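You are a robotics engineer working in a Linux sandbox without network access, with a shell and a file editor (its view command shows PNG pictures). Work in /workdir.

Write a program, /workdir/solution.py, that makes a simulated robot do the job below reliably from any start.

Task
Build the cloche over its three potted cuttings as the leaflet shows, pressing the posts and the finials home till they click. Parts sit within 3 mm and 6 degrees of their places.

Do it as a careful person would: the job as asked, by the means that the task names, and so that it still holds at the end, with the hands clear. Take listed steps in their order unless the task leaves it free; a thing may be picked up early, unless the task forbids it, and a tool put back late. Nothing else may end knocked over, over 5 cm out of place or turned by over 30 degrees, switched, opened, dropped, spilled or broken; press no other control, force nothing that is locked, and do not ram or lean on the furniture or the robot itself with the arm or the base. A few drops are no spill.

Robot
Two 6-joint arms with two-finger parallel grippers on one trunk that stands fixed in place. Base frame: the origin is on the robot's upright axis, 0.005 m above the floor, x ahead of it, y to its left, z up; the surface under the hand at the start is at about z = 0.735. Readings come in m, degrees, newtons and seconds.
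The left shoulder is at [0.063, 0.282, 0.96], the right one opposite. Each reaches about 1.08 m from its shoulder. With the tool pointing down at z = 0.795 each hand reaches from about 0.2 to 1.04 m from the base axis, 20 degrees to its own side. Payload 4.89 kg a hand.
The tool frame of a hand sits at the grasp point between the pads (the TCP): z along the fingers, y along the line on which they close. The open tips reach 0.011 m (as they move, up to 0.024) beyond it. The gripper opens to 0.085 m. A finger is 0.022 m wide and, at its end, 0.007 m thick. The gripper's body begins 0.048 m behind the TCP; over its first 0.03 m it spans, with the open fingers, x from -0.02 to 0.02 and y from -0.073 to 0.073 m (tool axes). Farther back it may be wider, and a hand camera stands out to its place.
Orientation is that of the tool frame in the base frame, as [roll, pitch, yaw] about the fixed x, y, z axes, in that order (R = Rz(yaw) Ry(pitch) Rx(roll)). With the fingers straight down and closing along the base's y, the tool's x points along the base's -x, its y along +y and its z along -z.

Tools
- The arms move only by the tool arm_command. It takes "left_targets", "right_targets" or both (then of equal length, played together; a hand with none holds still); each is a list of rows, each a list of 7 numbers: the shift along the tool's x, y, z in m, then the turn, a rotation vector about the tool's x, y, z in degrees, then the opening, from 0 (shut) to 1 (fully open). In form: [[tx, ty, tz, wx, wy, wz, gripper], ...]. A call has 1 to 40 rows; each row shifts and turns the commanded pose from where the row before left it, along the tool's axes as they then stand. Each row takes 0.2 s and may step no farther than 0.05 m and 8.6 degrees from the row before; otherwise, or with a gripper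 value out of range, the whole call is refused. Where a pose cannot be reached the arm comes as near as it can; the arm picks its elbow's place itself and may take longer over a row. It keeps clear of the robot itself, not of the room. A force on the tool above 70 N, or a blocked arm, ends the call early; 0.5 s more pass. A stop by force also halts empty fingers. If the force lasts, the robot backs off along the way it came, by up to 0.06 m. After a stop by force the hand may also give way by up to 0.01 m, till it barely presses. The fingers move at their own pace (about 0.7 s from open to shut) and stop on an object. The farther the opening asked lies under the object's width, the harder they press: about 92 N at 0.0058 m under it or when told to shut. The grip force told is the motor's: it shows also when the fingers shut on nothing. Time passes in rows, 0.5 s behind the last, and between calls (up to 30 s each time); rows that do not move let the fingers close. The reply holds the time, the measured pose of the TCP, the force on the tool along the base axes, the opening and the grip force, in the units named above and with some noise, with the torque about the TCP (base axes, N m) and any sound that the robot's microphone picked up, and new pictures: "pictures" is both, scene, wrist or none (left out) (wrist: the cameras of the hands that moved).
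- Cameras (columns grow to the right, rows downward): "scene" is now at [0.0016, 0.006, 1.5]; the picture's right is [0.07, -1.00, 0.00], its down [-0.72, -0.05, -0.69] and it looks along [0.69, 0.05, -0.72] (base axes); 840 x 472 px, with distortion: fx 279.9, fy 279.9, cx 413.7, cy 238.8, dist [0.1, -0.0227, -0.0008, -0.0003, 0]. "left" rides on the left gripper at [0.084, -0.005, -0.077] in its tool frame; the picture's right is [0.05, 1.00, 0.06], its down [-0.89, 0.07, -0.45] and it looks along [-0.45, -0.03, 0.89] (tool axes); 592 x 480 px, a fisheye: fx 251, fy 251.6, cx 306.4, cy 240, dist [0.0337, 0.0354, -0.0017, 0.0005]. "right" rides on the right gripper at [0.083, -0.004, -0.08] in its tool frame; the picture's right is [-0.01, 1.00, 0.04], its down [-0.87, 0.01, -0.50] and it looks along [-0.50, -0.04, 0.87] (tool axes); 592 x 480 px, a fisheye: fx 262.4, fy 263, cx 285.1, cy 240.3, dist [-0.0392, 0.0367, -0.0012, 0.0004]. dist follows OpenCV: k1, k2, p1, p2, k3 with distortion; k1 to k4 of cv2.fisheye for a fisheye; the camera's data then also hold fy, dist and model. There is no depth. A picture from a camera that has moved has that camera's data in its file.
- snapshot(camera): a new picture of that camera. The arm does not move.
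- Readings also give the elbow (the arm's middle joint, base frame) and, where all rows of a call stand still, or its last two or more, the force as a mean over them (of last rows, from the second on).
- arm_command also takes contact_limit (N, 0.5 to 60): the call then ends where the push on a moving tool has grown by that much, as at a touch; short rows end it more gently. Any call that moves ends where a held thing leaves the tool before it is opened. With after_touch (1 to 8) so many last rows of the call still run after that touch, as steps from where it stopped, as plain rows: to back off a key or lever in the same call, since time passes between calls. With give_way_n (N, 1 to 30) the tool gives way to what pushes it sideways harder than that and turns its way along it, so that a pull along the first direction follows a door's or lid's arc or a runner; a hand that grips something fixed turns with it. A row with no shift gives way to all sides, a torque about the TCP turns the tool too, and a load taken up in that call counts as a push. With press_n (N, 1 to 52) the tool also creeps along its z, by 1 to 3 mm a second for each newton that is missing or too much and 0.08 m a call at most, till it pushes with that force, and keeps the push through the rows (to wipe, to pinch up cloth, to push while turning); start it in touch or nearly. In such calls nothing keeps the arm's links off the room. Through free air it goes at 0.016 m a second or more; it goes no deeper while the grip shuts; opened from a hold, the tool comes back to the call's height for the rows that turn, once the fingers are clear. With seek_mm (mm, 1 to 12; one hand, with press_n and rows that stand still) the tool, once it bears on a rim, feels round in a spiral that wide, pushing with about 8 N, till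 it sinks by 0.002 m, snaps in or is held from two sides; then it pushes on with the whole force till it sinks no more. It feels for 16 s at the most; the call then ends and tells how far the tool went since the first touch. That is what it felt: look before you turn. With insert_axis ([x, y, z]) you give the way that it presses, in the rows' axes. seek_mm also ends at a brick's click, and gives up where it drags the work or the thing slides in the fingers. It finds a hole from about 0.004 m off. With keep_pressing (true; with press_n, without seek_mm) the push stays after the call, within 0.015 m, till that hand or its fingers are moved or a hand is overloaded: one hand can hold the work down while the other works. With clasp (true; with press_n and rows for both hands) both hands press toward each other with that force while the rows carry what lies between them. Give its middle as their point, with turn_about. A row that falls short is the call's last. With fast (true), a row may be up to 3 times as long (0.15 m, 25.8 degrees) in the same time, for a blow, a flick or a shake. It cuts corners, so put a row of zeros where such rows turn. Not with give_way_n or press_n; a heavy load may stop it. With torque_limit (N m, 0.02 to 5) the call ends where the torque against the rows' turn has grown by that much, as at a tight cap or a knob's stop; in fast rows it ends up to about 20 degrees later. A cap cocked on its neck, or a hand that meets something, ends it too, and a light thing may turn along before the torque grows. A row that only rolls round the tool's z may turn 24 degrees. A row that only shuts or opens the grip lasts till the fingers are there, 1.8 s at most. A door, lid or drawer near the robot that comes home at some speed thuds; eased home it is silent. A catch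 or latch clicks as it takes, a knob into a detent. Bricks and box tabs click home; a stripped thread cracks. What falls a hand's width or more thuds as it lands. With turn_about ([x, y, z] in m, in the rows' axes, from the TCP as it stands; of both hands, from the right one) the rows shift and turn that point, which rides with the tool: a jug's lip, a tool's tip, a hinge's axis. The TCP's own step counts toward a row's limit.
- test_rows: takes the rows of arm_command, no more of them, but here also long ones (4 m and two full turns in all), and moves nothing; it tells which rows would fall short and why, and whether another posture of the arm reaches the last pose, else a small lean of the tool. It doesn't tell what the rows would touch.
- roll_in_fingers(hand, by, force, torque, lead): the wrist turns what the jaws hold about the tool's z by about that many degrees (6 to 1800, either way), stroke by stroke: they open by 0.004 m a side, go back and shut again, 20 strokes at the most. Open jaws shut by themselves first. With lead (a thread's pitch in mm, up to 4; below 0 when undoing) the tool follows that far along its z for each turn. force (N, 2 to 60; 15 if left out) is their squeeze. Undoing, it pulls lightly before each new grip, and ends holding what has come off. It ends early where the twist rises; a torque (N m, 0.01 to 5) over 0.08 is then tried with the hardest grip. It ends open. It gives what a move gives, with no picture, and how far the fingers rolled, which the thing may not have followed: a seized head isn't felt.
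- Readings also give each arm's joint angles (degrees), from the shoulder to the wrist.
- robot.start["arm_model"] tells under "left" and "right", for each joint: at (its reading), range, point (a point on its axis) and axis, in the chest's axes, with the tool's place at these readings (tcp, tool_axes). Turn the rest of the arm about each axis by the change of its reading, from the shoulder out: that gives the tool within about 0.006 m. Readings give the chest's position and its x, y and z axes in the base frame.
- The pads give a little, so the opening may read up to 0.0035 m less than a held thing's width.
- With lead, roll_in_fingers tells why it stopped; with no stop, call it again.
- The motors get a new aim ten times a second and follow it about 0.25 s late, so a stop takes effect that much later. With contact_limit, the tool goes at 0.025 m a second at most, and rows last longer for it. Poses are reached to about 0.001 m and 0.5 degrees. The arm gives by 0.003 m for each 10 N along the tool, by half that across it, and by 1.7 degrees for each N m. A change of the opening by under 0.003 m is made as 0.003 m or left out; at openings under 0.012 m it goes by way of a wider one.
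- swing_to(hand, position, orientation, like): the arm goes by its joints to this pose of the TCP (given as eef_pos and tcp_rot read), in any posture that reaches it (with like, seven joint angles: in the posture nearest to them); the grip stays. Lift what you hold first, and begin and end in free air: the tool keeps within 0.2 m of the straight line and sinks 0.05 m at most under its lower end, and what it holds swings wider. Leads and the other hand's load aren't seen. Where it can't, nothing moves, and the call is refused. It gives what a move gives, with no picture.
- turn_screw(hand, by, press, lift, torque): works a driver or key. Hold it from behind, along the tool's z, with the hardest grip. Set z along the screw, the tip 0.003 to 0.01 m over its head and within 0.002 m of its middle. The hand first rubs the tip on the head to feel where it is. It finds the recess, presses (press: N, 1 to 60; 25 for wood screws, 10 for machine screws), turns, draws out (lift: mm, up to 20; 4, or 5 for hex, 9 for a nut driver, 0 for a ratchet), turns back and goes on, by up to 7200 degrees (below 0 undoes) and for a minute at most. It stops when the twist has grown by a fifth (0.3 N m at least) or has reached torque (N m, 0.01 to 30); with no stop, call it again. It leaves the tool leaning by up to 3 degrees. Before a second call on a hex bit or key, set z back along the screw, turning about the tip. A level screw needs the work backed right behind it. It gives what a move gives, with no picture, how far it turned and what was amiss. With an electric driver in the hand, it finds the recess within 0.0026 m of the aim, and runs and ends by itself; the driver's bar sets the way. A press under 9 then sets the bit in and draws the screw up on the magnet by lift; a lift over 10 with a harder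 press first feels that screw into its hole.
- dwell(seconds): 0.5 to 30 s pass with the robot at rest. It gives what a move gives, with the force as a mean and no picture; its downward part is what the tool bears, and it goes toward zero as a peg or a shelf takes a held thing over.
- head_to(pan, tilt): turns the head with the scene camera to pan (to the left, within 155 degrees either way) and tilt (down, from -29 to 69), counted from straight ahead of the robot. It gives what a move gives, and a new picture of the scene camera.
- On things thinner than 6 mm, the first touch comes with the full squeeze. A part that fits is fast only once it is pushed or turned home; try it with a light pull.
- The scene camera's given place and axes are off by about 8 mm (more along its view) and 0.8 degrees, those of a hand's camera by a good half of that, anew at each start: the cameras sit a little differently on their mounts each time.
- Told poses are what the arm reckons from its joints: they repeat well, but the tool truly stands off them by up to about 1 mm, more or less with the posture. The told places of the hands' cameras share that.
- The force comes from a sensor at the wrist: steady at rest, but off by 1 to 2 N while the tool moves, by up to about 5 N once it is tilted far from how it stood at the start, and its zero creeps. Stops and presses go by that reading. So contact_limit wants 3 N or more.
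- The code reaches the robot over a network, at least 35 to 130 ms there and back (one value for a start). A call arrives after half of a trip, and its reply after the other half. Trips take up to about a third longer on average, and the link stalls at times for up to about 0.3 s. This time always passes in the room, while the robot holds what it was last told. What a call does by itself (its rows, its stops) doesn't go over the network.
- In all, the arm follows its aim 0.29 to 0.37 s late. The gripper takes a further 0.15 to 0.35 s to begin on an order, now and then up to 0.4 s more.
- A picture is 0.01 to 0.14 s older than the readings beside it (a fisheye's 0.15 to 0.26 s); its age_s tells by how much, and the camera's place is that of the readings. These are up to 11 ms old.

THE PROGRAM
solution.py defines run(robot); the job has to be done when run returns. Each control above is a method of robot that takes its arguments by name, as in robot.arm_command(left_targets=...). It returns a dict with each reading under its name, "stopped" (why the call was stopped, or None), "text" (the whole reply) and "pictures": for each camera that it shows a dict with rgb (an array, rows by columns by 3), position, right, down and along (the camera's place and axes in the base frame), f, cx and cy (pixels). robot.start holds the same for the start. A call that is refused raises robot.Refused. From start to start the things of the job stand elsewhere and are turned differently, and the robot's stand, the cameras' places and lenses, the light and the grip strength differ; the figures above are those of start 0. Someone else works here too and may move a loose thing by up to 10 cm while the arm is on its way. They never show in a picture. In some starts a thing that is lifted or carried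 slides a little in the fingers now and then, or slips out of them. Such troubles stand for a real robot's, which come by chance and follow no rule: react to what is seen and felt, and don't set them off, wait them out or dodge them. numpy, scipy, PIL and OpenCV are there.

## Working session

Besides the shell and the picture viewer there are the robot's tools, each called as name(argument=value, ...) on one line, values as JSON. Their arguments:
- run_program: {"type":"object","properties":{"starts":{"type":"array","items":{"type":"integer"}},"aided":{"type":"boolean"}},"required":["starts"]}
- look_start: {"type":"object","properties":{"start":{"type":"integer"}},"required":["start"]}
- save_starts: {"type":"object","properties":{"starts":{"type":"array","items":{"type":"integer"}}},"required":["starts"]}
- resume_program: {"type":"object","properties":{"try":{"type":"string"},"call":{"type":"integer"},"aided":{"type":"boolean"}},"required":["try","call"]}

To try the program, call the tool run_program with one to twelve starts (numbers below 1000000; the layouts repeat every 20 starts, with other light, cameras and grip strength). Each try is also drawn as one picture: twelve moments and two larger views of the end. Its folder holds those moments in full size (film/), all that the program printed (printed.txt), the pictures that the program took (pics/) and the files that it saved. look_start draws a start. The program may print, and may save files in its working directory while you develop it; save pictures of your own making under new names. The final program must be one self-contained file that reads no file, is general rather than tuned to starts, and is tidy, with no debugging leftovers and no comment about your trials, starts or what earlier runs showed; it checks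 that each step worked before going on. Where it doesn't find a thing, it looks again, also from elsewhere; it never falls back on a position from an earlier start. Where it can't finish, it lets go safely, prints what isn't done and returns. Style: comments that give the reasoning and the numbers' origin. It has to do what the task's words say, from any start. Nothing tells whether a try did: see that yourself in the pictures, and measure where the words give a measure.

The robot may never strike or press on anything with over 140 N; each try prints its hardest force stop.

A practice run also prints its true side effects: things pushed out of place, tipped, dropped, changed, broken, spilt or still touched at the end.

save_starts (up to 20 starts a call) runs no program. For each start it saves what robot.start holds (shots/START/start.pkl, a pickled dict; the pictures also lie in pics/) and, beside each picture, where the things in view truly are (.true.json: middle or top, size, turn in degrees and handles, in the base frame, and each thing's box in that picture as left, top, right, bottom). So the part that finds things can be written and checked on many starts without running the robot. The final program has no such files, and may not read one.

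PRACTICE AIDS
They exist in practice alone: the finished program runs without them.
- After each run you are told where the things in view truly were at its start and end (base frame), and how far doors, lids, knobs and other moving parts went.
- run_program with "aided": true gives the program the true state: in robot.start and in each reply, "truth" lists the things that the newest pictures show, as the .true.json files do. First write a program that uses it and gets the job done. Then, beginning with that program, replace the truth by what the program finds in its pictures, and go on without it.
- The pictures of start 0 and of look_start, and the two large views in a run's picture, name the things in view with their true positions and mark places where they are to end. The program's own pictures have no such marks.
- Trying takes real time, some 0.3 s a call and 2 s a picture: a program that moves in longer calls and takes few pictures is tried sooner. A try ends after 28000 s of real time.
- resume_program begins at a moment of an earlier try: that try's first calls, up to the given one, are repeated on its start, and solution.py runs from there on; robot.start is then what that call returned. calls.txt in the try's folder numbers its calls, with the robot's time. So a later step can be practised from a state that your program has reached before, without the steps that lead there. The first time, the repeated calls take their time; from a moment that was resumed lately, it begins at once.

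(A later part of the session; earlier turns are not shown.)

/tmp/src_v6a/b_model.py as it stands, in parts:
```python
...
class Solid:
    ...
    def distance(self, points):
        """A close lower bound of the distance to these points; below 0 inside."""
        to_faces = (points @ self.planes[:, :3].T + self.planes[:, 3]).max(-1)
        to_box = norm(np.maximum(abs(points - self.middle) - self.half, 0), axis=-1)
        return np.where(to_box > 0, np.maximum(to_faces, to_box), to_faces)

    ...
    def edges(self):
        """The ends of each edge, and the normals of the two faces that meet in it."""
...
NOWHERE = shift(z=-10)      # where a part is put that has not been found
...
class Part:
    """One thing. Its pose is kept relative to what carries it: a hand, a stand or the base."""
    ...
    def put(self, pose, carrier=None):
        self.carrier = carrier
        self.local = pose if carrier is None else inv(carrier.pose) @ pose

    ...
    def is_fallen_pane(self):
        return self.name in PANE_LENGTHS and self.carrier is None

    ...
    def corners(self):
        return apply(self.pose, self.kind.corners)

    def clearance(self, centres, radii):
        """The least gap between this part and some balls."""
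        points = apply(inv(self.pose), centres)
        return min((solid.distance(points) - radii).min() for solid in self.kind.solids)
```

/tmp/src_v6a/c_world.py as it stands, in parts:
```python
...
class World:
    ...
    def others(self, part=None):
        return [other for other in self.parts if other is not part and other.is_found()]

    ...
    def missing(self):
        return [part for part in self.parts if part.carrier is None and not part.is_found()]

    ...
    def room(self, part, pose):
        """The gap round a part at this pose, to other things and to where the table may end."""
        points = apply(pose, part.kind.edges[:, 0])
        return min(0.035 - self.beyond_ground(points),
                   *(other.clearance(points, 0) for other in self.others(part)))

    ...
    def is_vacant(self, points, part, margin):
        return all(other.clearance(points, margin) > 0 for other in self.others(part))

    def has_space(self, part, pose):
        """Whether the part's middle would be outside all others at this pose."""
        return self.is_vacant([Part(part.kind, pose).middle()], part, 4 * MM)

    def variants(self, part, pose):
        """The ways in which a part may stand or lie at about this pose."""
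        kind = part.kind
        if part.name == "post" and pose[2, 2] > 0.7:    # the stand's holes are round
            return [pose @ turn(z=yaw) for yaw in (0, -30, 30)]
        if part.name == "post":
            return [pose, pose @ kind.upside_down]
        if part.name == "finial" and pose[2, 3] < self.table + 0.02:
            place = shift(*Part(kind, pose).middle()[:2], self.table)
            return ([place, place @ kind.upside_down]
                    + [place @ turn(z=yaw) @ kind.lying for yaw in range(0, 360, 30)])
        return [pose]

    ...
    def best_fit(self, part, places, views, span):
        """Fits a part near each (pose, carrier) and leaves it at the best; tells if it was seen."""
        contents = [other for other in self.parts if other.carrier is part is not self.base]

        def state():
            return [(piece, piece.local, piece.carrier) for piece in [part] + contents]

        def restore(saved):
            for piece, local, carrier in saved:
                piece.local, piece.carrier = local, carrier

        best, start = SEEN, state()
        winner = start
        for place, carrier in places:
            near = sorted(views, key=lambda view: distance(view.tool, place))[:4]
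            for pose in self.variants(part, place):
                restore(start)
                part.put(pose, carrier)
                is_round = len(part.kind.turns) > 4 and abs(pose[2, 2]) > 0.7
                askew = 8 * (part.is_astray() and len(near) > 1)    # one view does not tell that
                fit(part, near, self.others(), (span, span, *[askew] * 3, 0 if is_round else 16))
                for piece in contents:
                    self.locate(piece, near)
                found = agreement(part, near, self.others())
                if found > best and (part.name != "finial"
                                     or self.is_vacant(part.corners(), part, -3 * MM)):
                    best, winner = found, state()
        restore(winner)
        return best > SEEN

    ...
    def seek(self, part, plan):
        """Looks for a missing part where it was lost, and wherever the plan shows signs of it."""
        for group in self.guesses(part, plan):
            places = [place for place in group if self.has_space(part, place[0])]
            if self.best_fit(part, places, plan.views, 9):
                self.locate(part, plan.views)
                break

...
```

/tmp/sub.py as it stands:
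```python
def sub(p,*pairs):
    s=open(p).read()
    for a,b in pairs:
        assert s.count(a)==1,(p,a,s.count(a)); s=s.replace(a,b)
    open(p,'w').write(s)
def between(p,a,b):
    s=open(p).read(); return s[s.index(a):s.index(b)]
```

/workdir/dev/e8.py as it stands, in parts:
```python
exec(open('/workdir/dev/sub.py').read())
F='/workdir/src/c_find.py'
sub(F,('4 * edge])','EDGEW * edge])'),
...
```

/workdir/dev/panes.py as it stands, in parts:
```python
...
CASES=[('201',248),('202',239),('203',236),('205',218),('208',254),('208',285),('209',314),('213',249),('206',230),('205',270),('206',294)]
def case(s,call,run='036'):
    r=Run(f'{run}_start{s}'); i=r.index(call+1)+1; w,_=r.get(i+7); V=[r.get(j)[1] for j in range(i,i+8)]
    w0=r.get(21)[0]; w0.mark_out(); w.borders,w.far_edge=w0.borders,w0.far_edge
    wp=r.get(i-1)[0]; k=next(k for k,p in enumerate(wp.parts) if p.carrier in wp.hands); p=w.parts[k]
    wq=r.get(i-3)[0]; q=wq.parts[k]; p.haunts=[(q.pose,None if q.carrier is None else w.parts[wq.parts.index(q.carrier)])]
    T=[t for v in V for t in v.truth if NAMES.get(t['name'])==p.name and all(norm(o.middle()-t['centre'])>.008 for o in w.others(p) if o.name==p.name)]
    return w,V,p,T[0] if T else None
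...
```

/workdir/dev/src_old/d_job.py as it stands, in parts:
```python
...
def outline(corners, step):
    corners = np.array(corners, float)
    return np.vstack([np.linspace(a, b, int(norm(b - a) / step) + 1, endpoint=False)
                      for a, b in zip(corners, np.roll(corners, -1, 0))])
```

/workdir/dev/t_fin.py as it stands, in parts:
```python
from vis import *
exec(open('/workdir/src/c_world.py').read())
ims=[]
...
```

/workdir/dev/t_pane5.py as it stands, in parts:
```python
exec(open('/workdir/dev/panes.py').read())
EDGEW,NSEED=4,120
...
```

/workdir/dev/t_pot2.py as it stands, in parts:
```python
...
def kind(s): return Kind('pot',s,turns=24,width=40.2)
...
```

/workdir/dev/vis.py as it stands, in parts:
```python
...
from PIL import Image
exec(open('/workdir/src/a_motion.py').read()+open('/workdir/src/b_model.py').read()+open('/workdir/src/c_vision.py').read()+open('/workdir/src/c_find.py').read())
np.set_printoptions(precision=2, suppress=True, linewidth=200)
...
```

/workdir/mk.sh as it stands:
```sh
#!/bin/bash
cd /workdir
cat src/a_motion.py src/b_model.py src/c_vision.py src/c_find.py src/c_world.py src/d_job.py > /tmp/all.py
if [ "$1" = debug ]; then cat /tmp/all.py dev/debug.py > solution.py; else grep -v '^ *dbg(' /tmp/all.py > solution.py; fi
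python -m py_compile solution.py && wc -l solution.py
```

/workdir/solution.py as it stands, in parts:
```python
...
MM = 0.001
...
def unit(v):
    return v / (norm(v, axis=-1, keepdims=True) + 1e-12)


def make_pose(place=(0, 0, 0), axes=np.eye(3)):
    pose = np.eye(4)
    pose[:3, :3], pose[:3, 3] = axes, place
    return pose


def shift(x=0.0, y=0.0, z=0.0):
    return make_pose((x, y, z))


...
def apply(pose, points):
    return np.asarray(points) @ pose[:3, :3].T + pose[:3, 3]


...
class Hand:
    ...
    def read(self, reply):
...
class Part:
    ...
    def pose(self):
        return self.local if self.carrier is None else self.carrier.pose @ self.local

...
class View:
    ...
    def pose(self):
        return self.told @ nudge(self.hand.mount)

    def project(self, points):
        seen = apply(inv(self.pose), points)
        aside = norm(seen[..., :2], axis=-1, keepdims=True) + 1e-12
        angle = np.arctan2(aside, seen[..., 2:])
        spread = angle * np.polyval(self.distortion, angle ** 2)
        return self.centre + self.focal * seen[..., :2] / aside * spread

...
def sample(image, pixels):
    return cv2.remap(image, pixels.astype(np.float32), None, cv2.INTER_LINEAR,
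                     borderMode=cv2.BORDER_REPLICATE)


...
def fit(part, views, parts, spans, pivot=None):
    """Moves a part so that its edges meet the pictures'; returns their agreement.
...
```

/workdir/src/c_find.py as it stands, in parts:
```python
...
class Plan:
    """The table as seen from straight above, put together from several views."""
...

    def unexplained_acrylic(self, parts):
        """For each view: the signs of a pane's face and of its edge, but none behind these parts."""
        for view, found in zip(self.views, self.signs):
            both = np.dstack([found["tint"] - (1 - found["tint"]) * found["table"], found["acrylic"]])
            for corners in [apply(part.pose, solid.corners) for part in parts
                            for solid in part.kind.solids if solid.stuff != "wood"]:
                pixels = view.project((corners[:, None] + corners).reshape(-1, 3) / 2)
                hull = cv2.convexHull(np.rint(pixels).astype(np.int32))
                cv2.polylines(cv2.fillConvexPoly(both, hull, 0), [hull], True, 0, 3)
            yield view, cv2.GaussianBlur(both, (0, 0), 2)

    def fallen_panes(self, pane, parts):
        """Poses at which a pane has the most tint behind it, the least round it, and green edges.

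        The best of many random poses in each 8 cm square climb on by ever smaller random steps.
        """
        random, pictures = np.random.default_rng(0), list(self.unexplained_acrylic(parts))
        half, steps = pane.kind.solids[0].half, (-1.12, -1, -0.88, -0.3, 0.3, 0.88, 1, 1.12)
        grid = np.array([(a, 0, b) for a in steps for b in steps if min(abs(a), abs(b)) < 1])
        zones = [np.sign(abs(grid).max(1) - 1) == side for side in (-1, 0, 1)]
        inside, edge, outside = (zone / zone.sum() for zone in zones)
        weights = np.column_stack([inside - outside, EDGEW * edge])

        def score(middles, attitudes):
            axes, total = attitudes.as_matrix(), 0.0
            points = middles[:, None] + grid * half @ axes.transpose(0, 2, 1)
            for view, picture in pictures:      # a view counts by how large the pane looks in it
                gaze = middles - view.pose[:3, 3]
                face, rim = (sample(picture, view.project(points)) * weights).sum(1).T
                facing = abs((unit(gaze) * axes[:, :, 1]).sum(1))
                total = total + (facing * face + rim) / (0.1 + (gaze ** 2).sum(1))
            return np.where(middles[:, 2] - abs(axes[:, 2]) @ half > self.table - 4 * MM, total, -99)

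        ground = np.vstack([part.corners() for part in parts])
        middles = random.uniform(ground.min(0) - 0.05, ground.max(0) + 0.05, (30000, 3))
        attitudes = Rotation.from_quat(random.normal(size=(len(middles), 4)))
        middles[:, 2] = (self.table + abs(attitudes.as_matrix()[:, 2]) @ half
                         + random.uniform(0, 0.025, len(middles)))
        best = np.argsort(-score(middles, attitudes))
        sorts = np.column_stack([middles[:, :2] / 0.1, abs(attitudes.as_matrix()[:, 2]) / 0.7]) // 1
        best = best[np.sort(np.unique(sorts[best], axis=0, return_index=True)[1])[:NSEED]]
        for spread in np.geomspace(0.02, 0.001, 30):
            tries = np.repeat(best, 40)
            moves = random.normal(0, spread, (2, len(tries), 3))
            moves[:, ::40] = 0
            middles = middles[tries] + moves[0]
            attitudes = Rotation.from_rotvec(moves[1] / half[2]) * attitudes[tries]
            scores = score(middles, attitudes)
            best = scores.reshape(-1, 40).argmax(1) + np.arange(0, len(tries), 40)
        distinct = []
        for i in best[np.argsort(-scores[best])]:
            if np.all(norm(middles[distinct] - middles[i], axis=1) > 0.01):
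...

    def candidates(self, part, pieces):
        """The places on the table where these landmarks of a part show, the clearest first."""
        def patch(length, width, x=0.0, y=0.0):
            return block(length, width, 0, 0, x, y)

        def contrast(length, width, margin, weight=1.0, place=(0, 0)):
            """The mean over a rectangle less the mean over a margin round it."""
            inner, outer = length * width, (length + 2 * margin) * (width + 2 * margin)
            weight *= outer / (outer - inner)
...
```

View /tmp/m.png

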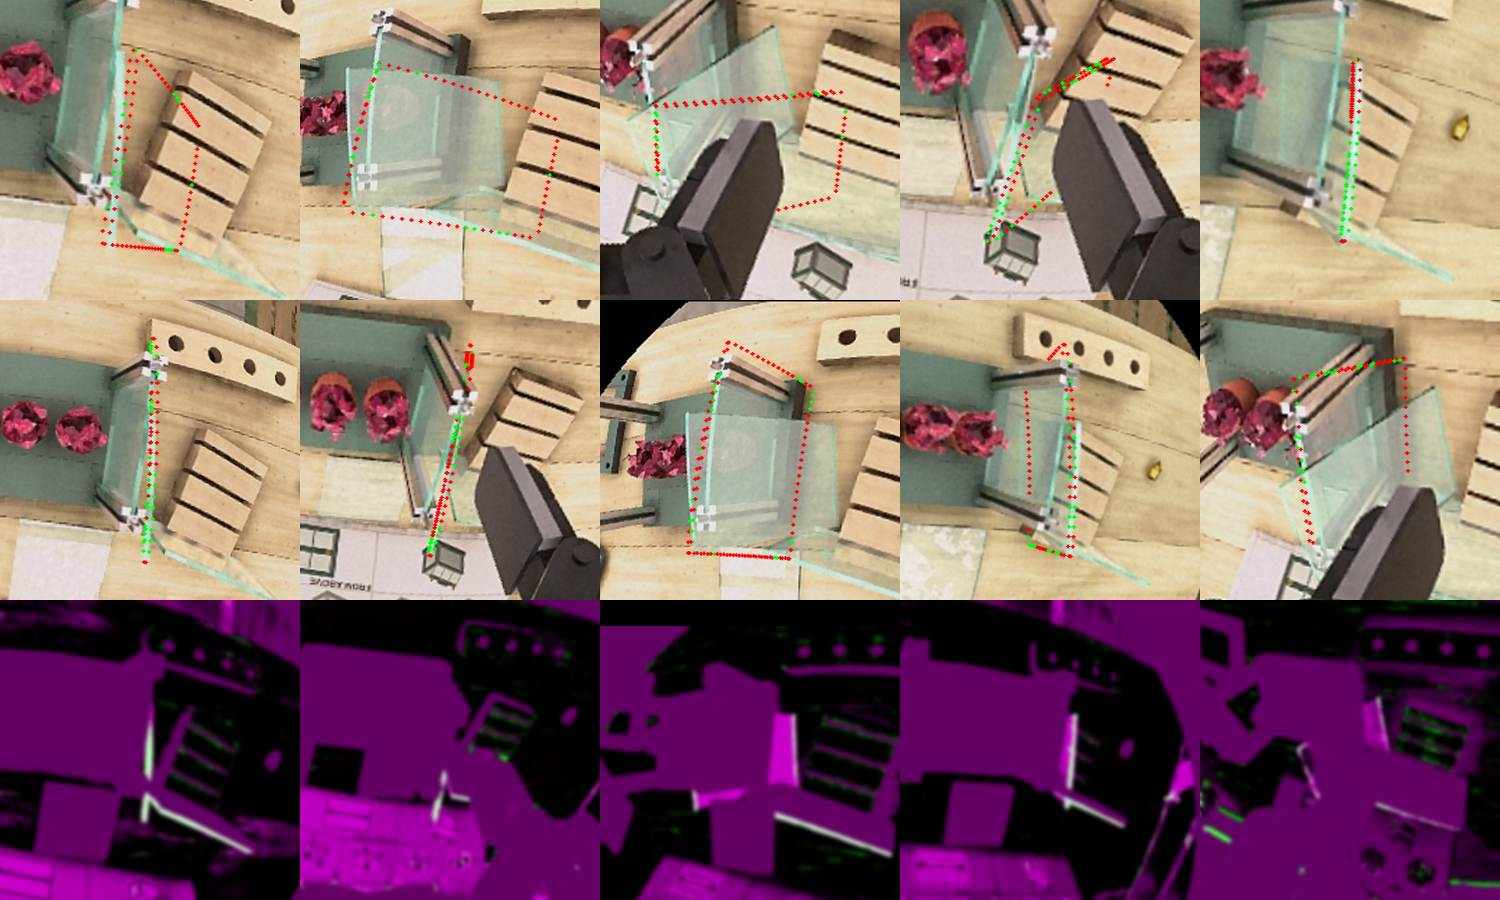

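```bash
cd /workdir && export OMP_NUM_THREADS=1 && cat > dev/e9.py <<'E'
exec(open('/workdir/dev/sub.py').read())
F='/workdir/src/c_find.py'
sub(F,(between(F,'        ground = np.vstack([part.corners() for part in parts])','        for spread in np.geomspace'),
'''        ground = np.vstack([part.corners() for part in parts])
        middles, best = random.uniform(ground.min(0), ground.max(0), (500, 3)), np.arange(500)
        for _ in range(2):
            middles = middles[np.repeat(best[:500], 60)] + random.normal(0, 0.03, (30000, 3))
            attitudes = Rotation.from_quat(random.normal(size=(len(middles), 4)))
            rises = abs(attitudes.as_matrix()[:, 2])
            middles[:, 2] = self.table + rises @ half + random.uniform(0, 0.025, len(middles))
            best = np.argsort(-score(middles, attitudes))
        sorts = np.column_stack([middles[:, :2] // 0.1, rises // 0.45])
        best = best[np.sort(np.unique(sorts[best], axis=0, return_index=True)[1])[:NSEED]]
'''),('np.random.default_rng(0), list(self.unexplained_acrylic','np.random.default_rng(), list(self.unexplained_acrylic'))
F='/workdir/src/c_world.py'
sub(F,(between(F,'    def has_space','    def variants'),'''    def has_space(self, part, pose):
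        """Whether the part's middle would be in no other at this pose, nor next to its like."""
        middle, stuff = [Part(part.kind, pose).middle()], part.kind.solids[0].stuff
        return all(other.clearance(middle, 6 * MM * (other.kind.solids[0].stuff == stuff)) > -2 * MM
                   for other in self.others(part))

    def is_plausible(self, part):
        """Whether a fit has not merely laid the part over another."""
        if part.name == "finial":
            return self.is_vacant(part.corners(), part, -3 * MM)
        return self.has_space(part, part.pose) and (
            not part.is_fallen_pane() or self.is_vacant(part.outline(), part, -6 * MM))

'''),
('''                if found > best and (part.name != "finial"
                                     or self.is_vacant(part.corners(), part, -3 * MM)):
''','''                if found > best and self.is_plausible(part):
'''),
('points = apply(pose, part.kind.edges[:, 0])','points = Part(part.kind, pose).outline()'))
sub('/workdir/src/b_model.py',('''    def clearance(self, centres''','''    def outline(self):
        return apply(self.pose, self.kind.edges[:, 0])

    def clearance(self, centres'''))
E
python dev/e9.py && ./mk.sh debug && cp final_v3.py solution.py && cat > dev/t_pane4.py <<'E'
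exec(open('/workdir/dev/panes.py').read())
def dbg(*a):
    global SC; SC=a[1]
EDGEW,NSEED=3,120
w,V,p,t=case('208',254); w.seek(p,Plan(V,w.table,w.scale)); first=p.pose
for s,c in CASES[:8][int(sys.argv[1])::2]:
  w,V,p,t=case(s,c)
  if (s,c)==('208',285): next(q for q in w.missing() if q is not p).put(first)
  plan=Plan(V,w.table,w.scale)
  for EDGEW in (2,2,3,3,4,4):
    t0=time.time(); P=plan.fallen_panes(p,w.others()); R=[]
    for q in P:
        p.put(q); near=sorted(V,key=lambda v:distance(v.tool,p.pose))[:4]
        R.append((fit(p,near,w.others(),(9,9,8,8,8,16))*w.is_plausible(p),norm(p.middle()-t['centre'])*1e3))
    p.put(NOWHERE); a,d=np.array(R).T; k=d.argmin()
    print(s,c,EDGEW,'rank',k,'err %.0f'%d.min(),'score %.1f agree %.2f'%(SC[k],a[k]),'best other %.1f %.2f'%(SC[d>15].max(),a[d>15].max()),round(time.time()-t0),flush=True)
E
(python dev/t_pane4.py 0 > /tmp/o0 & python dev/t_pane4.py 1 > /tmp/o1; wait; cat /tmp/o0 /tmp/o1)
```

```text
1997 solution.py
201 248 2 rank 0 err 2 score 17.4 agree 0.74 best other 8.2 0.62 11
201 248 2 rank 0 err 2 score 17.3 agree 0.76 best other 8.2 0.50 10
201 248 3 rank 0 err 2 score 18.1 agree 0.76 best other 8.7 0.51 11
201 248 3 rank 0 err 2 score 18.1 agree 0.76 best other 10.6 0.50 10
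201 248 4 rank 0 err 2 score 18.8 agree 0.76 best other 9.4 0.48 10
201 248 4 rank 0 err 2 score 18.8 agree 0.76 best other 9.4 0.51 11
203 236 2 rank 0 err 1 score 13.4 agree 0.77 best other 12.7 0.58 11
203 236 2 rank 0 err 1 score 13.4 agree 0.77 best other 12.7 0.58 11
203 236 3 rank 0 err 1 score 14.3 agree 0.72 best other 13.3 0.58 11
203 236 3 rank 0 err 1 score 14.3 agree 0.71 best other 13.4 0.58 11
203 236 4 rank 0 err 1 score 15.4 agree 0.72 best other 14.0 0.58 11
203 236 4 rank 0 err 1 score 15.4 agree 0.72 best other 13.9 0.58 11
208 254 2 rank 0 err 4 score 13.8 agree 0.72 best other 9.6 0.39 11
208 254 2 rank 0 err 4 score 13.8 agree 0.72 best other 9.6 0.40 11
208 254 3 rank 0 err 4 score 14.0 agree 0.72 best other 9.7 0.38 11
208 254 3 rank 0 err 4 score 13.8 agree 0.70 best other 9.7 0.35 10
208 254 4 rank 0 err 4 score 14.3 agree 0.72 best other 9.7 0.39 10
208 254 4 rank 0 err 4 score 14.3 agree 0.72 best other 9.7 0.44 10
209 314 2 rank 17 err 226 score 8.1 agree 0.20 best other 10.1 0.33 11
209 314 2 rank 16 err 249 score 8.2 agree 0.28 best other 10.1 0.32 11
209 314 3 rank 17 err 218 score 8.9 agree 0.24 best other 11.8 0.30 10
209 314 3 rank 18 err 225 score 9.4 agree 0.00 best other 12.7 0.28 10
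209 314 4 rank 16 err 236 score 11.5 agree 0.23 best other 15.1 0.28 10
209 314 4 rank 19 err 232 score 11.3 agree 0.15 best other 15.5 0.30 10
202 239 2 rank 0 err 1 score 20.5 agree 0.70 best other 15.2 0.40 11
202 239 2 rank 0 err 1 score 20.5 agree 0.70 best other 15.3 0.45 11
202 239 3 rank 0 err 1 score 22.1 agree 0.69 best other 16.2 0.44 11
202 239 3 rank 0 err 1 score 22.1 agree 0.69 best other 16.2 0.46 11
202 239 4 rank 0 err 1 score 23.7 agree 0.69 best other 17.1 0.51 11
202 239 4 rank 0 err 1 score 23.7 agree 0.70 best other 17.1 0.37 12
205 218 2 rank 0 err 1 score 22.2 agree 0.75 best other 14.6 0.44 11
205 218 2 rank 0 err 1 score 22.2 agree 0.74 best other 14.6 0.55 12
205 218 3 rank 0 err 1 score 22.7 agree 0.75 best other 14.8 0.43 11
205 218 3 rank 0 err 1 score 22.7 agree 0.75 best other 14.7 0.54 11
205 218 4 rank 0 err 1 score 23.2 agree 0.76 best other 13.2 0.49 11
205 218 4 rank 0 err 1 score 23.2 agree 0.76 best other 17.1 0.49 11
208 285 2 rank 18 err 31 score 10.0 agree 0.29 best other 13.5 0.46 13
208 285 2 rank 0 err 1 score 14.3 agree 0.70 best other 13.4 0.47 12
208 285 3 rank 0 err 1 score 19.3 agree 0.71 best other 19.0 0.44 11
208 285 3 rank 0 err 1 score 19.3 agree 0.71 best other 19.2 0.52 10
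208 285 4 rank 2 err 31 score 23.7 agree 0.41 best other 26.5 0.41 11
208 285 4 rank 11 err 16 score 19.1 agree 0.35 best other 23.9 0.43 11
213 249 2 rank 0 err 1 score 15.3 agree 0.60 best other 12.8 0.37 10
213 249 2 rank 1 err 1 score 13.2 agree 0.64 best other 12.8 0.47 11
213 249 3 rank 0 err 1 score 18.2 agree 0.60 best other 14.0 0.39 11
213 249 3 rank 0 err 1 score 18.3 agree 0.60 best other 13.7 0.32 10
213 249 4 rank 0 err 1 score 21.3 agree 0.60 best other 16.3 0.35 10
213 249 4 rank 0 err 1 score 21.1 agree 0.60 best other 16.2 0.30 10
```

```bash
cd /workdir && export OMP_NUM_THREADS=1 && cat > dev/e10.py <<'E'
exec(open('/workdir/dev/sub.py').read())
F='/workdir/src/c_find.py'
sub(F,(between(F,'    def unexplained_acrylic','    def candidates'),'''    def stray_acrylic(self, parts):
        """For each view, the signs of a pane's face and of its rim, but none on these parts."""
        for view, found in zip(self.views, self.signs):
            face = found["tint"] - (1 - found["tint"]) * found["table"]
            picture = np.dstack([face, found["acrylic"]])
            for corners in [apply(part.pose, solid.corners) for part in parts
                            for solid in part.kind.solids if solid.stuff != "wood"]:
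                pixels = view.project((corners[:, None] + corners).reshape(-1, 3) / 2)
                hull = cv2.convexHull(np.rint(pixels).astype(np.int32))
                cv2.polylines(cv2.fillConvexPoly(picture, hull, 0), [hull], True, 0, 3)
            yield view, cv2.GaussianBlur(picture, (0, 0), 2)

    def pane_score(self, half, parts):
        """A function that rates poses of a pane: tint behind it, none round it, and a green rim."""
        pictures = list(self.stray_acrylic(parts))
        steps = (-1.12, -1, -0.88, -0.3, 0.3, 0.88, 1, 1.12)
        grid = np.array([(a, 0, b) for a in steps for b in steps if min(abs(a), abs(b)) < 1])
        zones = [np.sign(abs(grid).max(1) - 1) == side for side in (-1, 0, 1)]
        inside, edge, outside = (zone / zone.sum() for zone in zones)
        weights = np.column_stack([inside - outside, 3 * edge])     # the blur thins a rim to 1/3

        def score(middles, attitudes):
            axes = attitudes.as_matrix()
            points = middles[:, None] + grid * half @ axes.transpose(0, 2, 1)
            lowest = middles[:, 2] - abs(axes[:, 2]) @ half
            total = np.where(lowest > self.table - 4 * MM, 0, -np.inf)
            for view, picture in pictures:      # a view counts by how large the pane looks in it
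                gaze = middles - view.pose[:3, 3]
                face, rim = (sample(picture, view.project(points)) * weights).sum(1).T
                facing = abs((unit(gaze) * axes[:, :, 1]).sum(1))
                total += (facing * face + rim) / (0.1 + (gaze ** 2).sum(1))
            return total

        return score

    def fallen_panes(self, pane, parts):
        """The poses, at any slope, at which a pane best explains what these parts do not."""
        random, half = np.random.default_rng(), pane.kind.solids[0].half
        score, ground = self.pane_score(half, parts), np.vstack([p.corners() for p in parts])
        middles, best = random.uniform(ground.min(0), ground.max(0), (500, 3)), np.arange(500)
        for _ in range(2):      # random poses all over the kit's ground, then where they do well
            middles = random.normal(middles[np.repeat(best[:500], 60)], 0.03)
            attitudes = Rotation.from_quat(random.normal(size=(len(middles), 4)))
            rises = abs(attitudes.as_matrix()[:, 2])
            middles[:, 2] = self.table + rises @ half + random.uniform(0, 0.025, len(middles))
            best = np.argsort(-score(middles, attitudes))
        # The best of each region and slope climb on by ever smaller random steps.
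        sorts = np.column_stack([middles[:, :2] // 0.1, rises // 0.45])
        best = best[np.sort(np.unique(sorts[best], axis=0, return_index=True)[1])[:120]]
        for spread in np.geomspace(0.02, 0.001, 30):
            tries = np.repeat(best, 40)
            moves = random.normal(0, spread, (2, len(tries), 3))
            moves[:, ::40] = 0
            middles = middles[tries] + moves[0]
            attitudes = Rotation.from_rotvec(moves[1] / half[2]) * attitudes[tries]
            scores = score(middles, attitudes)
            best = scores.reshape(-1, 40).argmax(1) + np.arange(0, len(tries), 40)
        distinct = []
        for i in best[np.argsort(-scores[best])]:
            if np.all(norm(middles[distinct] - middles[i], axis=1) > 0.01):
                distinct.append(i)
        return [make_pose(middles[i], attitudes[i].as_matrix()) @ shift(z=-half[2])
                for i in distinct[:8]]

'''))
F='/workdir/src/c_world.py'
sub(F,(between(F,'    def is_plausible','    def variants'),'''    def is_plausible(self, part, found):
        """Whether a fit with this agreement has not merely laid the part over something else."""
        if part.name == "finial":
            return self.is_vacant(part.corners(), part, -3 * MM)
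        # A bare rectangle that may lie any way gets half its edges from whatever is square.
        if part.is_fallen_pane() and (found < 0.52
                                      or not self.is_vacant(part.outline(), part, -6 * MM)):
            return False
        return not part.haunts or self.has_space(part, part.pose)

'''),('self.is_plausible(part):','self.is_plausible(part, found):'))
E
python dev/e10.py && ./mk.sh debug && cp final_v3.py solution.py && python dev/t_pane2.py; for r in 024 025 037 038; do grep -H "FALLEN" runs/${r}_*/dbg.txt | wc -l; done; grep -E "DROP|FALLEN" runs/038_*/dbg.txt | head -20; cat dev/t_stock.py
```

```text
2005 solution.py
201 248 short pane found True None 0.76 [606.43 189.16 745.89] ([0.606, 0.189, 0.748], 77) 77 10
    plan 26.8 ('left', 'slant', 45, 'lean', 47, 60, array([41.91,  0.  , 50.08])) 0
202 239 short pane found True None 0.7 [653.77 278.36 763.97] ([0.654, 0.279, 0.765], 90) 90 9
    plan 17.8 ('left', 'slant', 45, 'lean', 45, 0, array([0., 0., 9.])) 0
203 236 short pane found True None 0.72 [594.31 337.65 799.25] ([0.594, 0.338, 0.8], 46) 91 10
    plan 25.5 ('left', 'slant', 45, 'lean', 21, 60, array([-44.82,   0.  ,  52.95])) 0
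205 218 short pane found True None 0.76 [617.67 363.67 756.95] ([0.618, 0.364, 0.758], 110) 110 10
    plan 27.5 ('left', 'slant', 45, 'lean', 35, 45, array([-44.74,   0.  ,   9.  ])) 0
208 254 short pane found True None 0.72 [861.99 109.06 747.23] ([0.86, 0.11, 0.751], 90) 90 10
    plan inf None 0
208 285 long pane found True None 0.7 [739.86 177.54 826.3 ] ([0.739, 0.178, 0.827], 90) 90 9
    plan 11.9 ('left', 'slant', 0, 'lean', 49, 45, array([-73.4 ,   0.  ,  95.81])) 0
209 314 long pane found False None  [    0.       0.   -9948.82] ([0.937, 0.418, 0.748], 90) 0 9
213 249 short pane found True None 0.6 [729.01 -27.3  783.8 ] ([0.729, -0.027, 0.785], 21) 90 9
    plan 18.9 ('right', 'slant', 30, 'lean', 16, 75, array([43.61,  0.  ,  9.  ])) 0
206 230 short pane found True pane stand 0.7 [628.76 278.4  799.17] ([0.629, 0.279, 0.8], 0) 0 1
205 270 long pane found True pane stand 0.73 [737.41 375.66 799.08] ([0.737, 0.376, 0.799], 0) 0 1
206 294 long pane found True pane stand 0.44 [636.71 252.28 799.17] ([0.224, 0.035, 0.048], 90) 0 1
11
21
24
15
runs/038_start240/dbg.txt:  51 DROP pot row 5 [622.1  74.3 956.7] from [569.4  87.  734.2]
runs/038_start240/dbg.txt:  82 DROP pot row 4 [829.   50.2 954.7] from [865.8  37.6 734.2]
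runs/038_start240/dbg.txt: 112 DROP pot row 0 [853.5 -53.3 875.7] from [863.6 -47.4 734.2]
runs/038_start240/dbg.txt: 135 FALLEN [852.  14. 755.] z [-6.2 46.8] tilt 90
runs/038_start240/dbg.txt: 140 FALLEN [600. 160. 754.] z [-8.2 47.8] tilt 90
runs/038_start240/dbg.txt: 144 FALLEN [869. -51. 776.] z [ 0.8 83.8] tilt 0
runs/038_start242/dbg.txt:  51 DROP pot row 1 [515.5  91.3 957.6] from [515.3  91.1 733.3]
runs/038_start242/dbg.txt:  82 DROP pot row 0 [526.2 166.5 958. ] from [526.3 166.6 733.3]
runs/038_start242/dbg.txt: 113 DROP pot row 5 [786.3  47.5 955.8] from [814.8  54.4 733.3]
runs/038_start242/dbg.txt: 135 FALLEN [521. 173. 777.] z [-0.3 86.7] tilt 0
runs/038_start242/dbg.txt: 140 FALLEN [934.  48. 754.] z [-9.3 50.7] tilt 89
runs/038_start242/dbg.txt: 144 FALLEN [  -981. -15753. -60038.] z [-60821.3 -60721.3] tilt 137
runs/038_start243/dbg.txt:  51 DROP pot row 3 [546.4  37.6 960.4] from [511.7  21.  735.8]
runs/038_start243/dbg.txt:  81 DROP pot row 2 [ 507.6 -305.5  959.6] from [ 490.6 -343.1  735.8]
runs/038_start243/dbg.txt: 113 DROP pot row 1 [485.9 120.9 962.4] from [485.5 120.8 735.8]
runs/038_start243/dbg.txt: 135 FALLEN [619. -49. 756.] z [-3.8 44.2] tilt 90
runs/038_start243/dbg.txt: 139 FALLEN [505. 197. 756.] z [-8.8 49.2] tilt 89
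runs/038_start243/dbg.txt: 144 FALLEN [ 590. -376.  756.] z [-2.8 44.2] tilt 90
runs/038_start247/dbg.txt:  51 DROP pot row 3 [508.7 -87.5 959.3] from [487.1 -82.2 734.2]
runs/038_start247/dbg.txt:  82 DROP pot row 0 [798.1  93.5 958.8] from [797.8  93.6 734.2]
from rl import *
for d in sys.argv[1:]:
    r=Run(d); V=[r.get(i,21)[1] for i in range(8)]; w=r.get(21)[0]; b=w.base.pose; w.unpack(w.scale); w.base.put(b); t0=time.time(); w.take_stock(V); T=sum((v.truth for v in V),[]); o=[]; worst=0
    for p in w.parts:
        C=[t for t in T if NAMES.get(t['name'])==p.name]
        if C:
            e=min(norm(t['centre']-p.middle()) for t in C)*1e3
            if p.name=='finial': o.append('fin %.0f %.2f'%(e,agreement(p,sorted(V,key=lambda v:distance(v.tool,p.pose))[:4],w.others())))
            else: worst=max(worst,e)
    print(d[-7:],*o,'rest %.0f'%worst,'%.0fs'%(time.time()-t0),flush=True)
```

```bash
cd /workdir && cp -r src /tmp/src_v6b && ./mk.sh debug && (echo "DROPS, ROWS = ('short pane','long pane'), [0,1,2,2,3,4,5,7]"; cat dev/drop5.py) >> solution.py && grep -n "^DROPS" runs/036_start201/solution.py
```

```text
2005 solution.py
```

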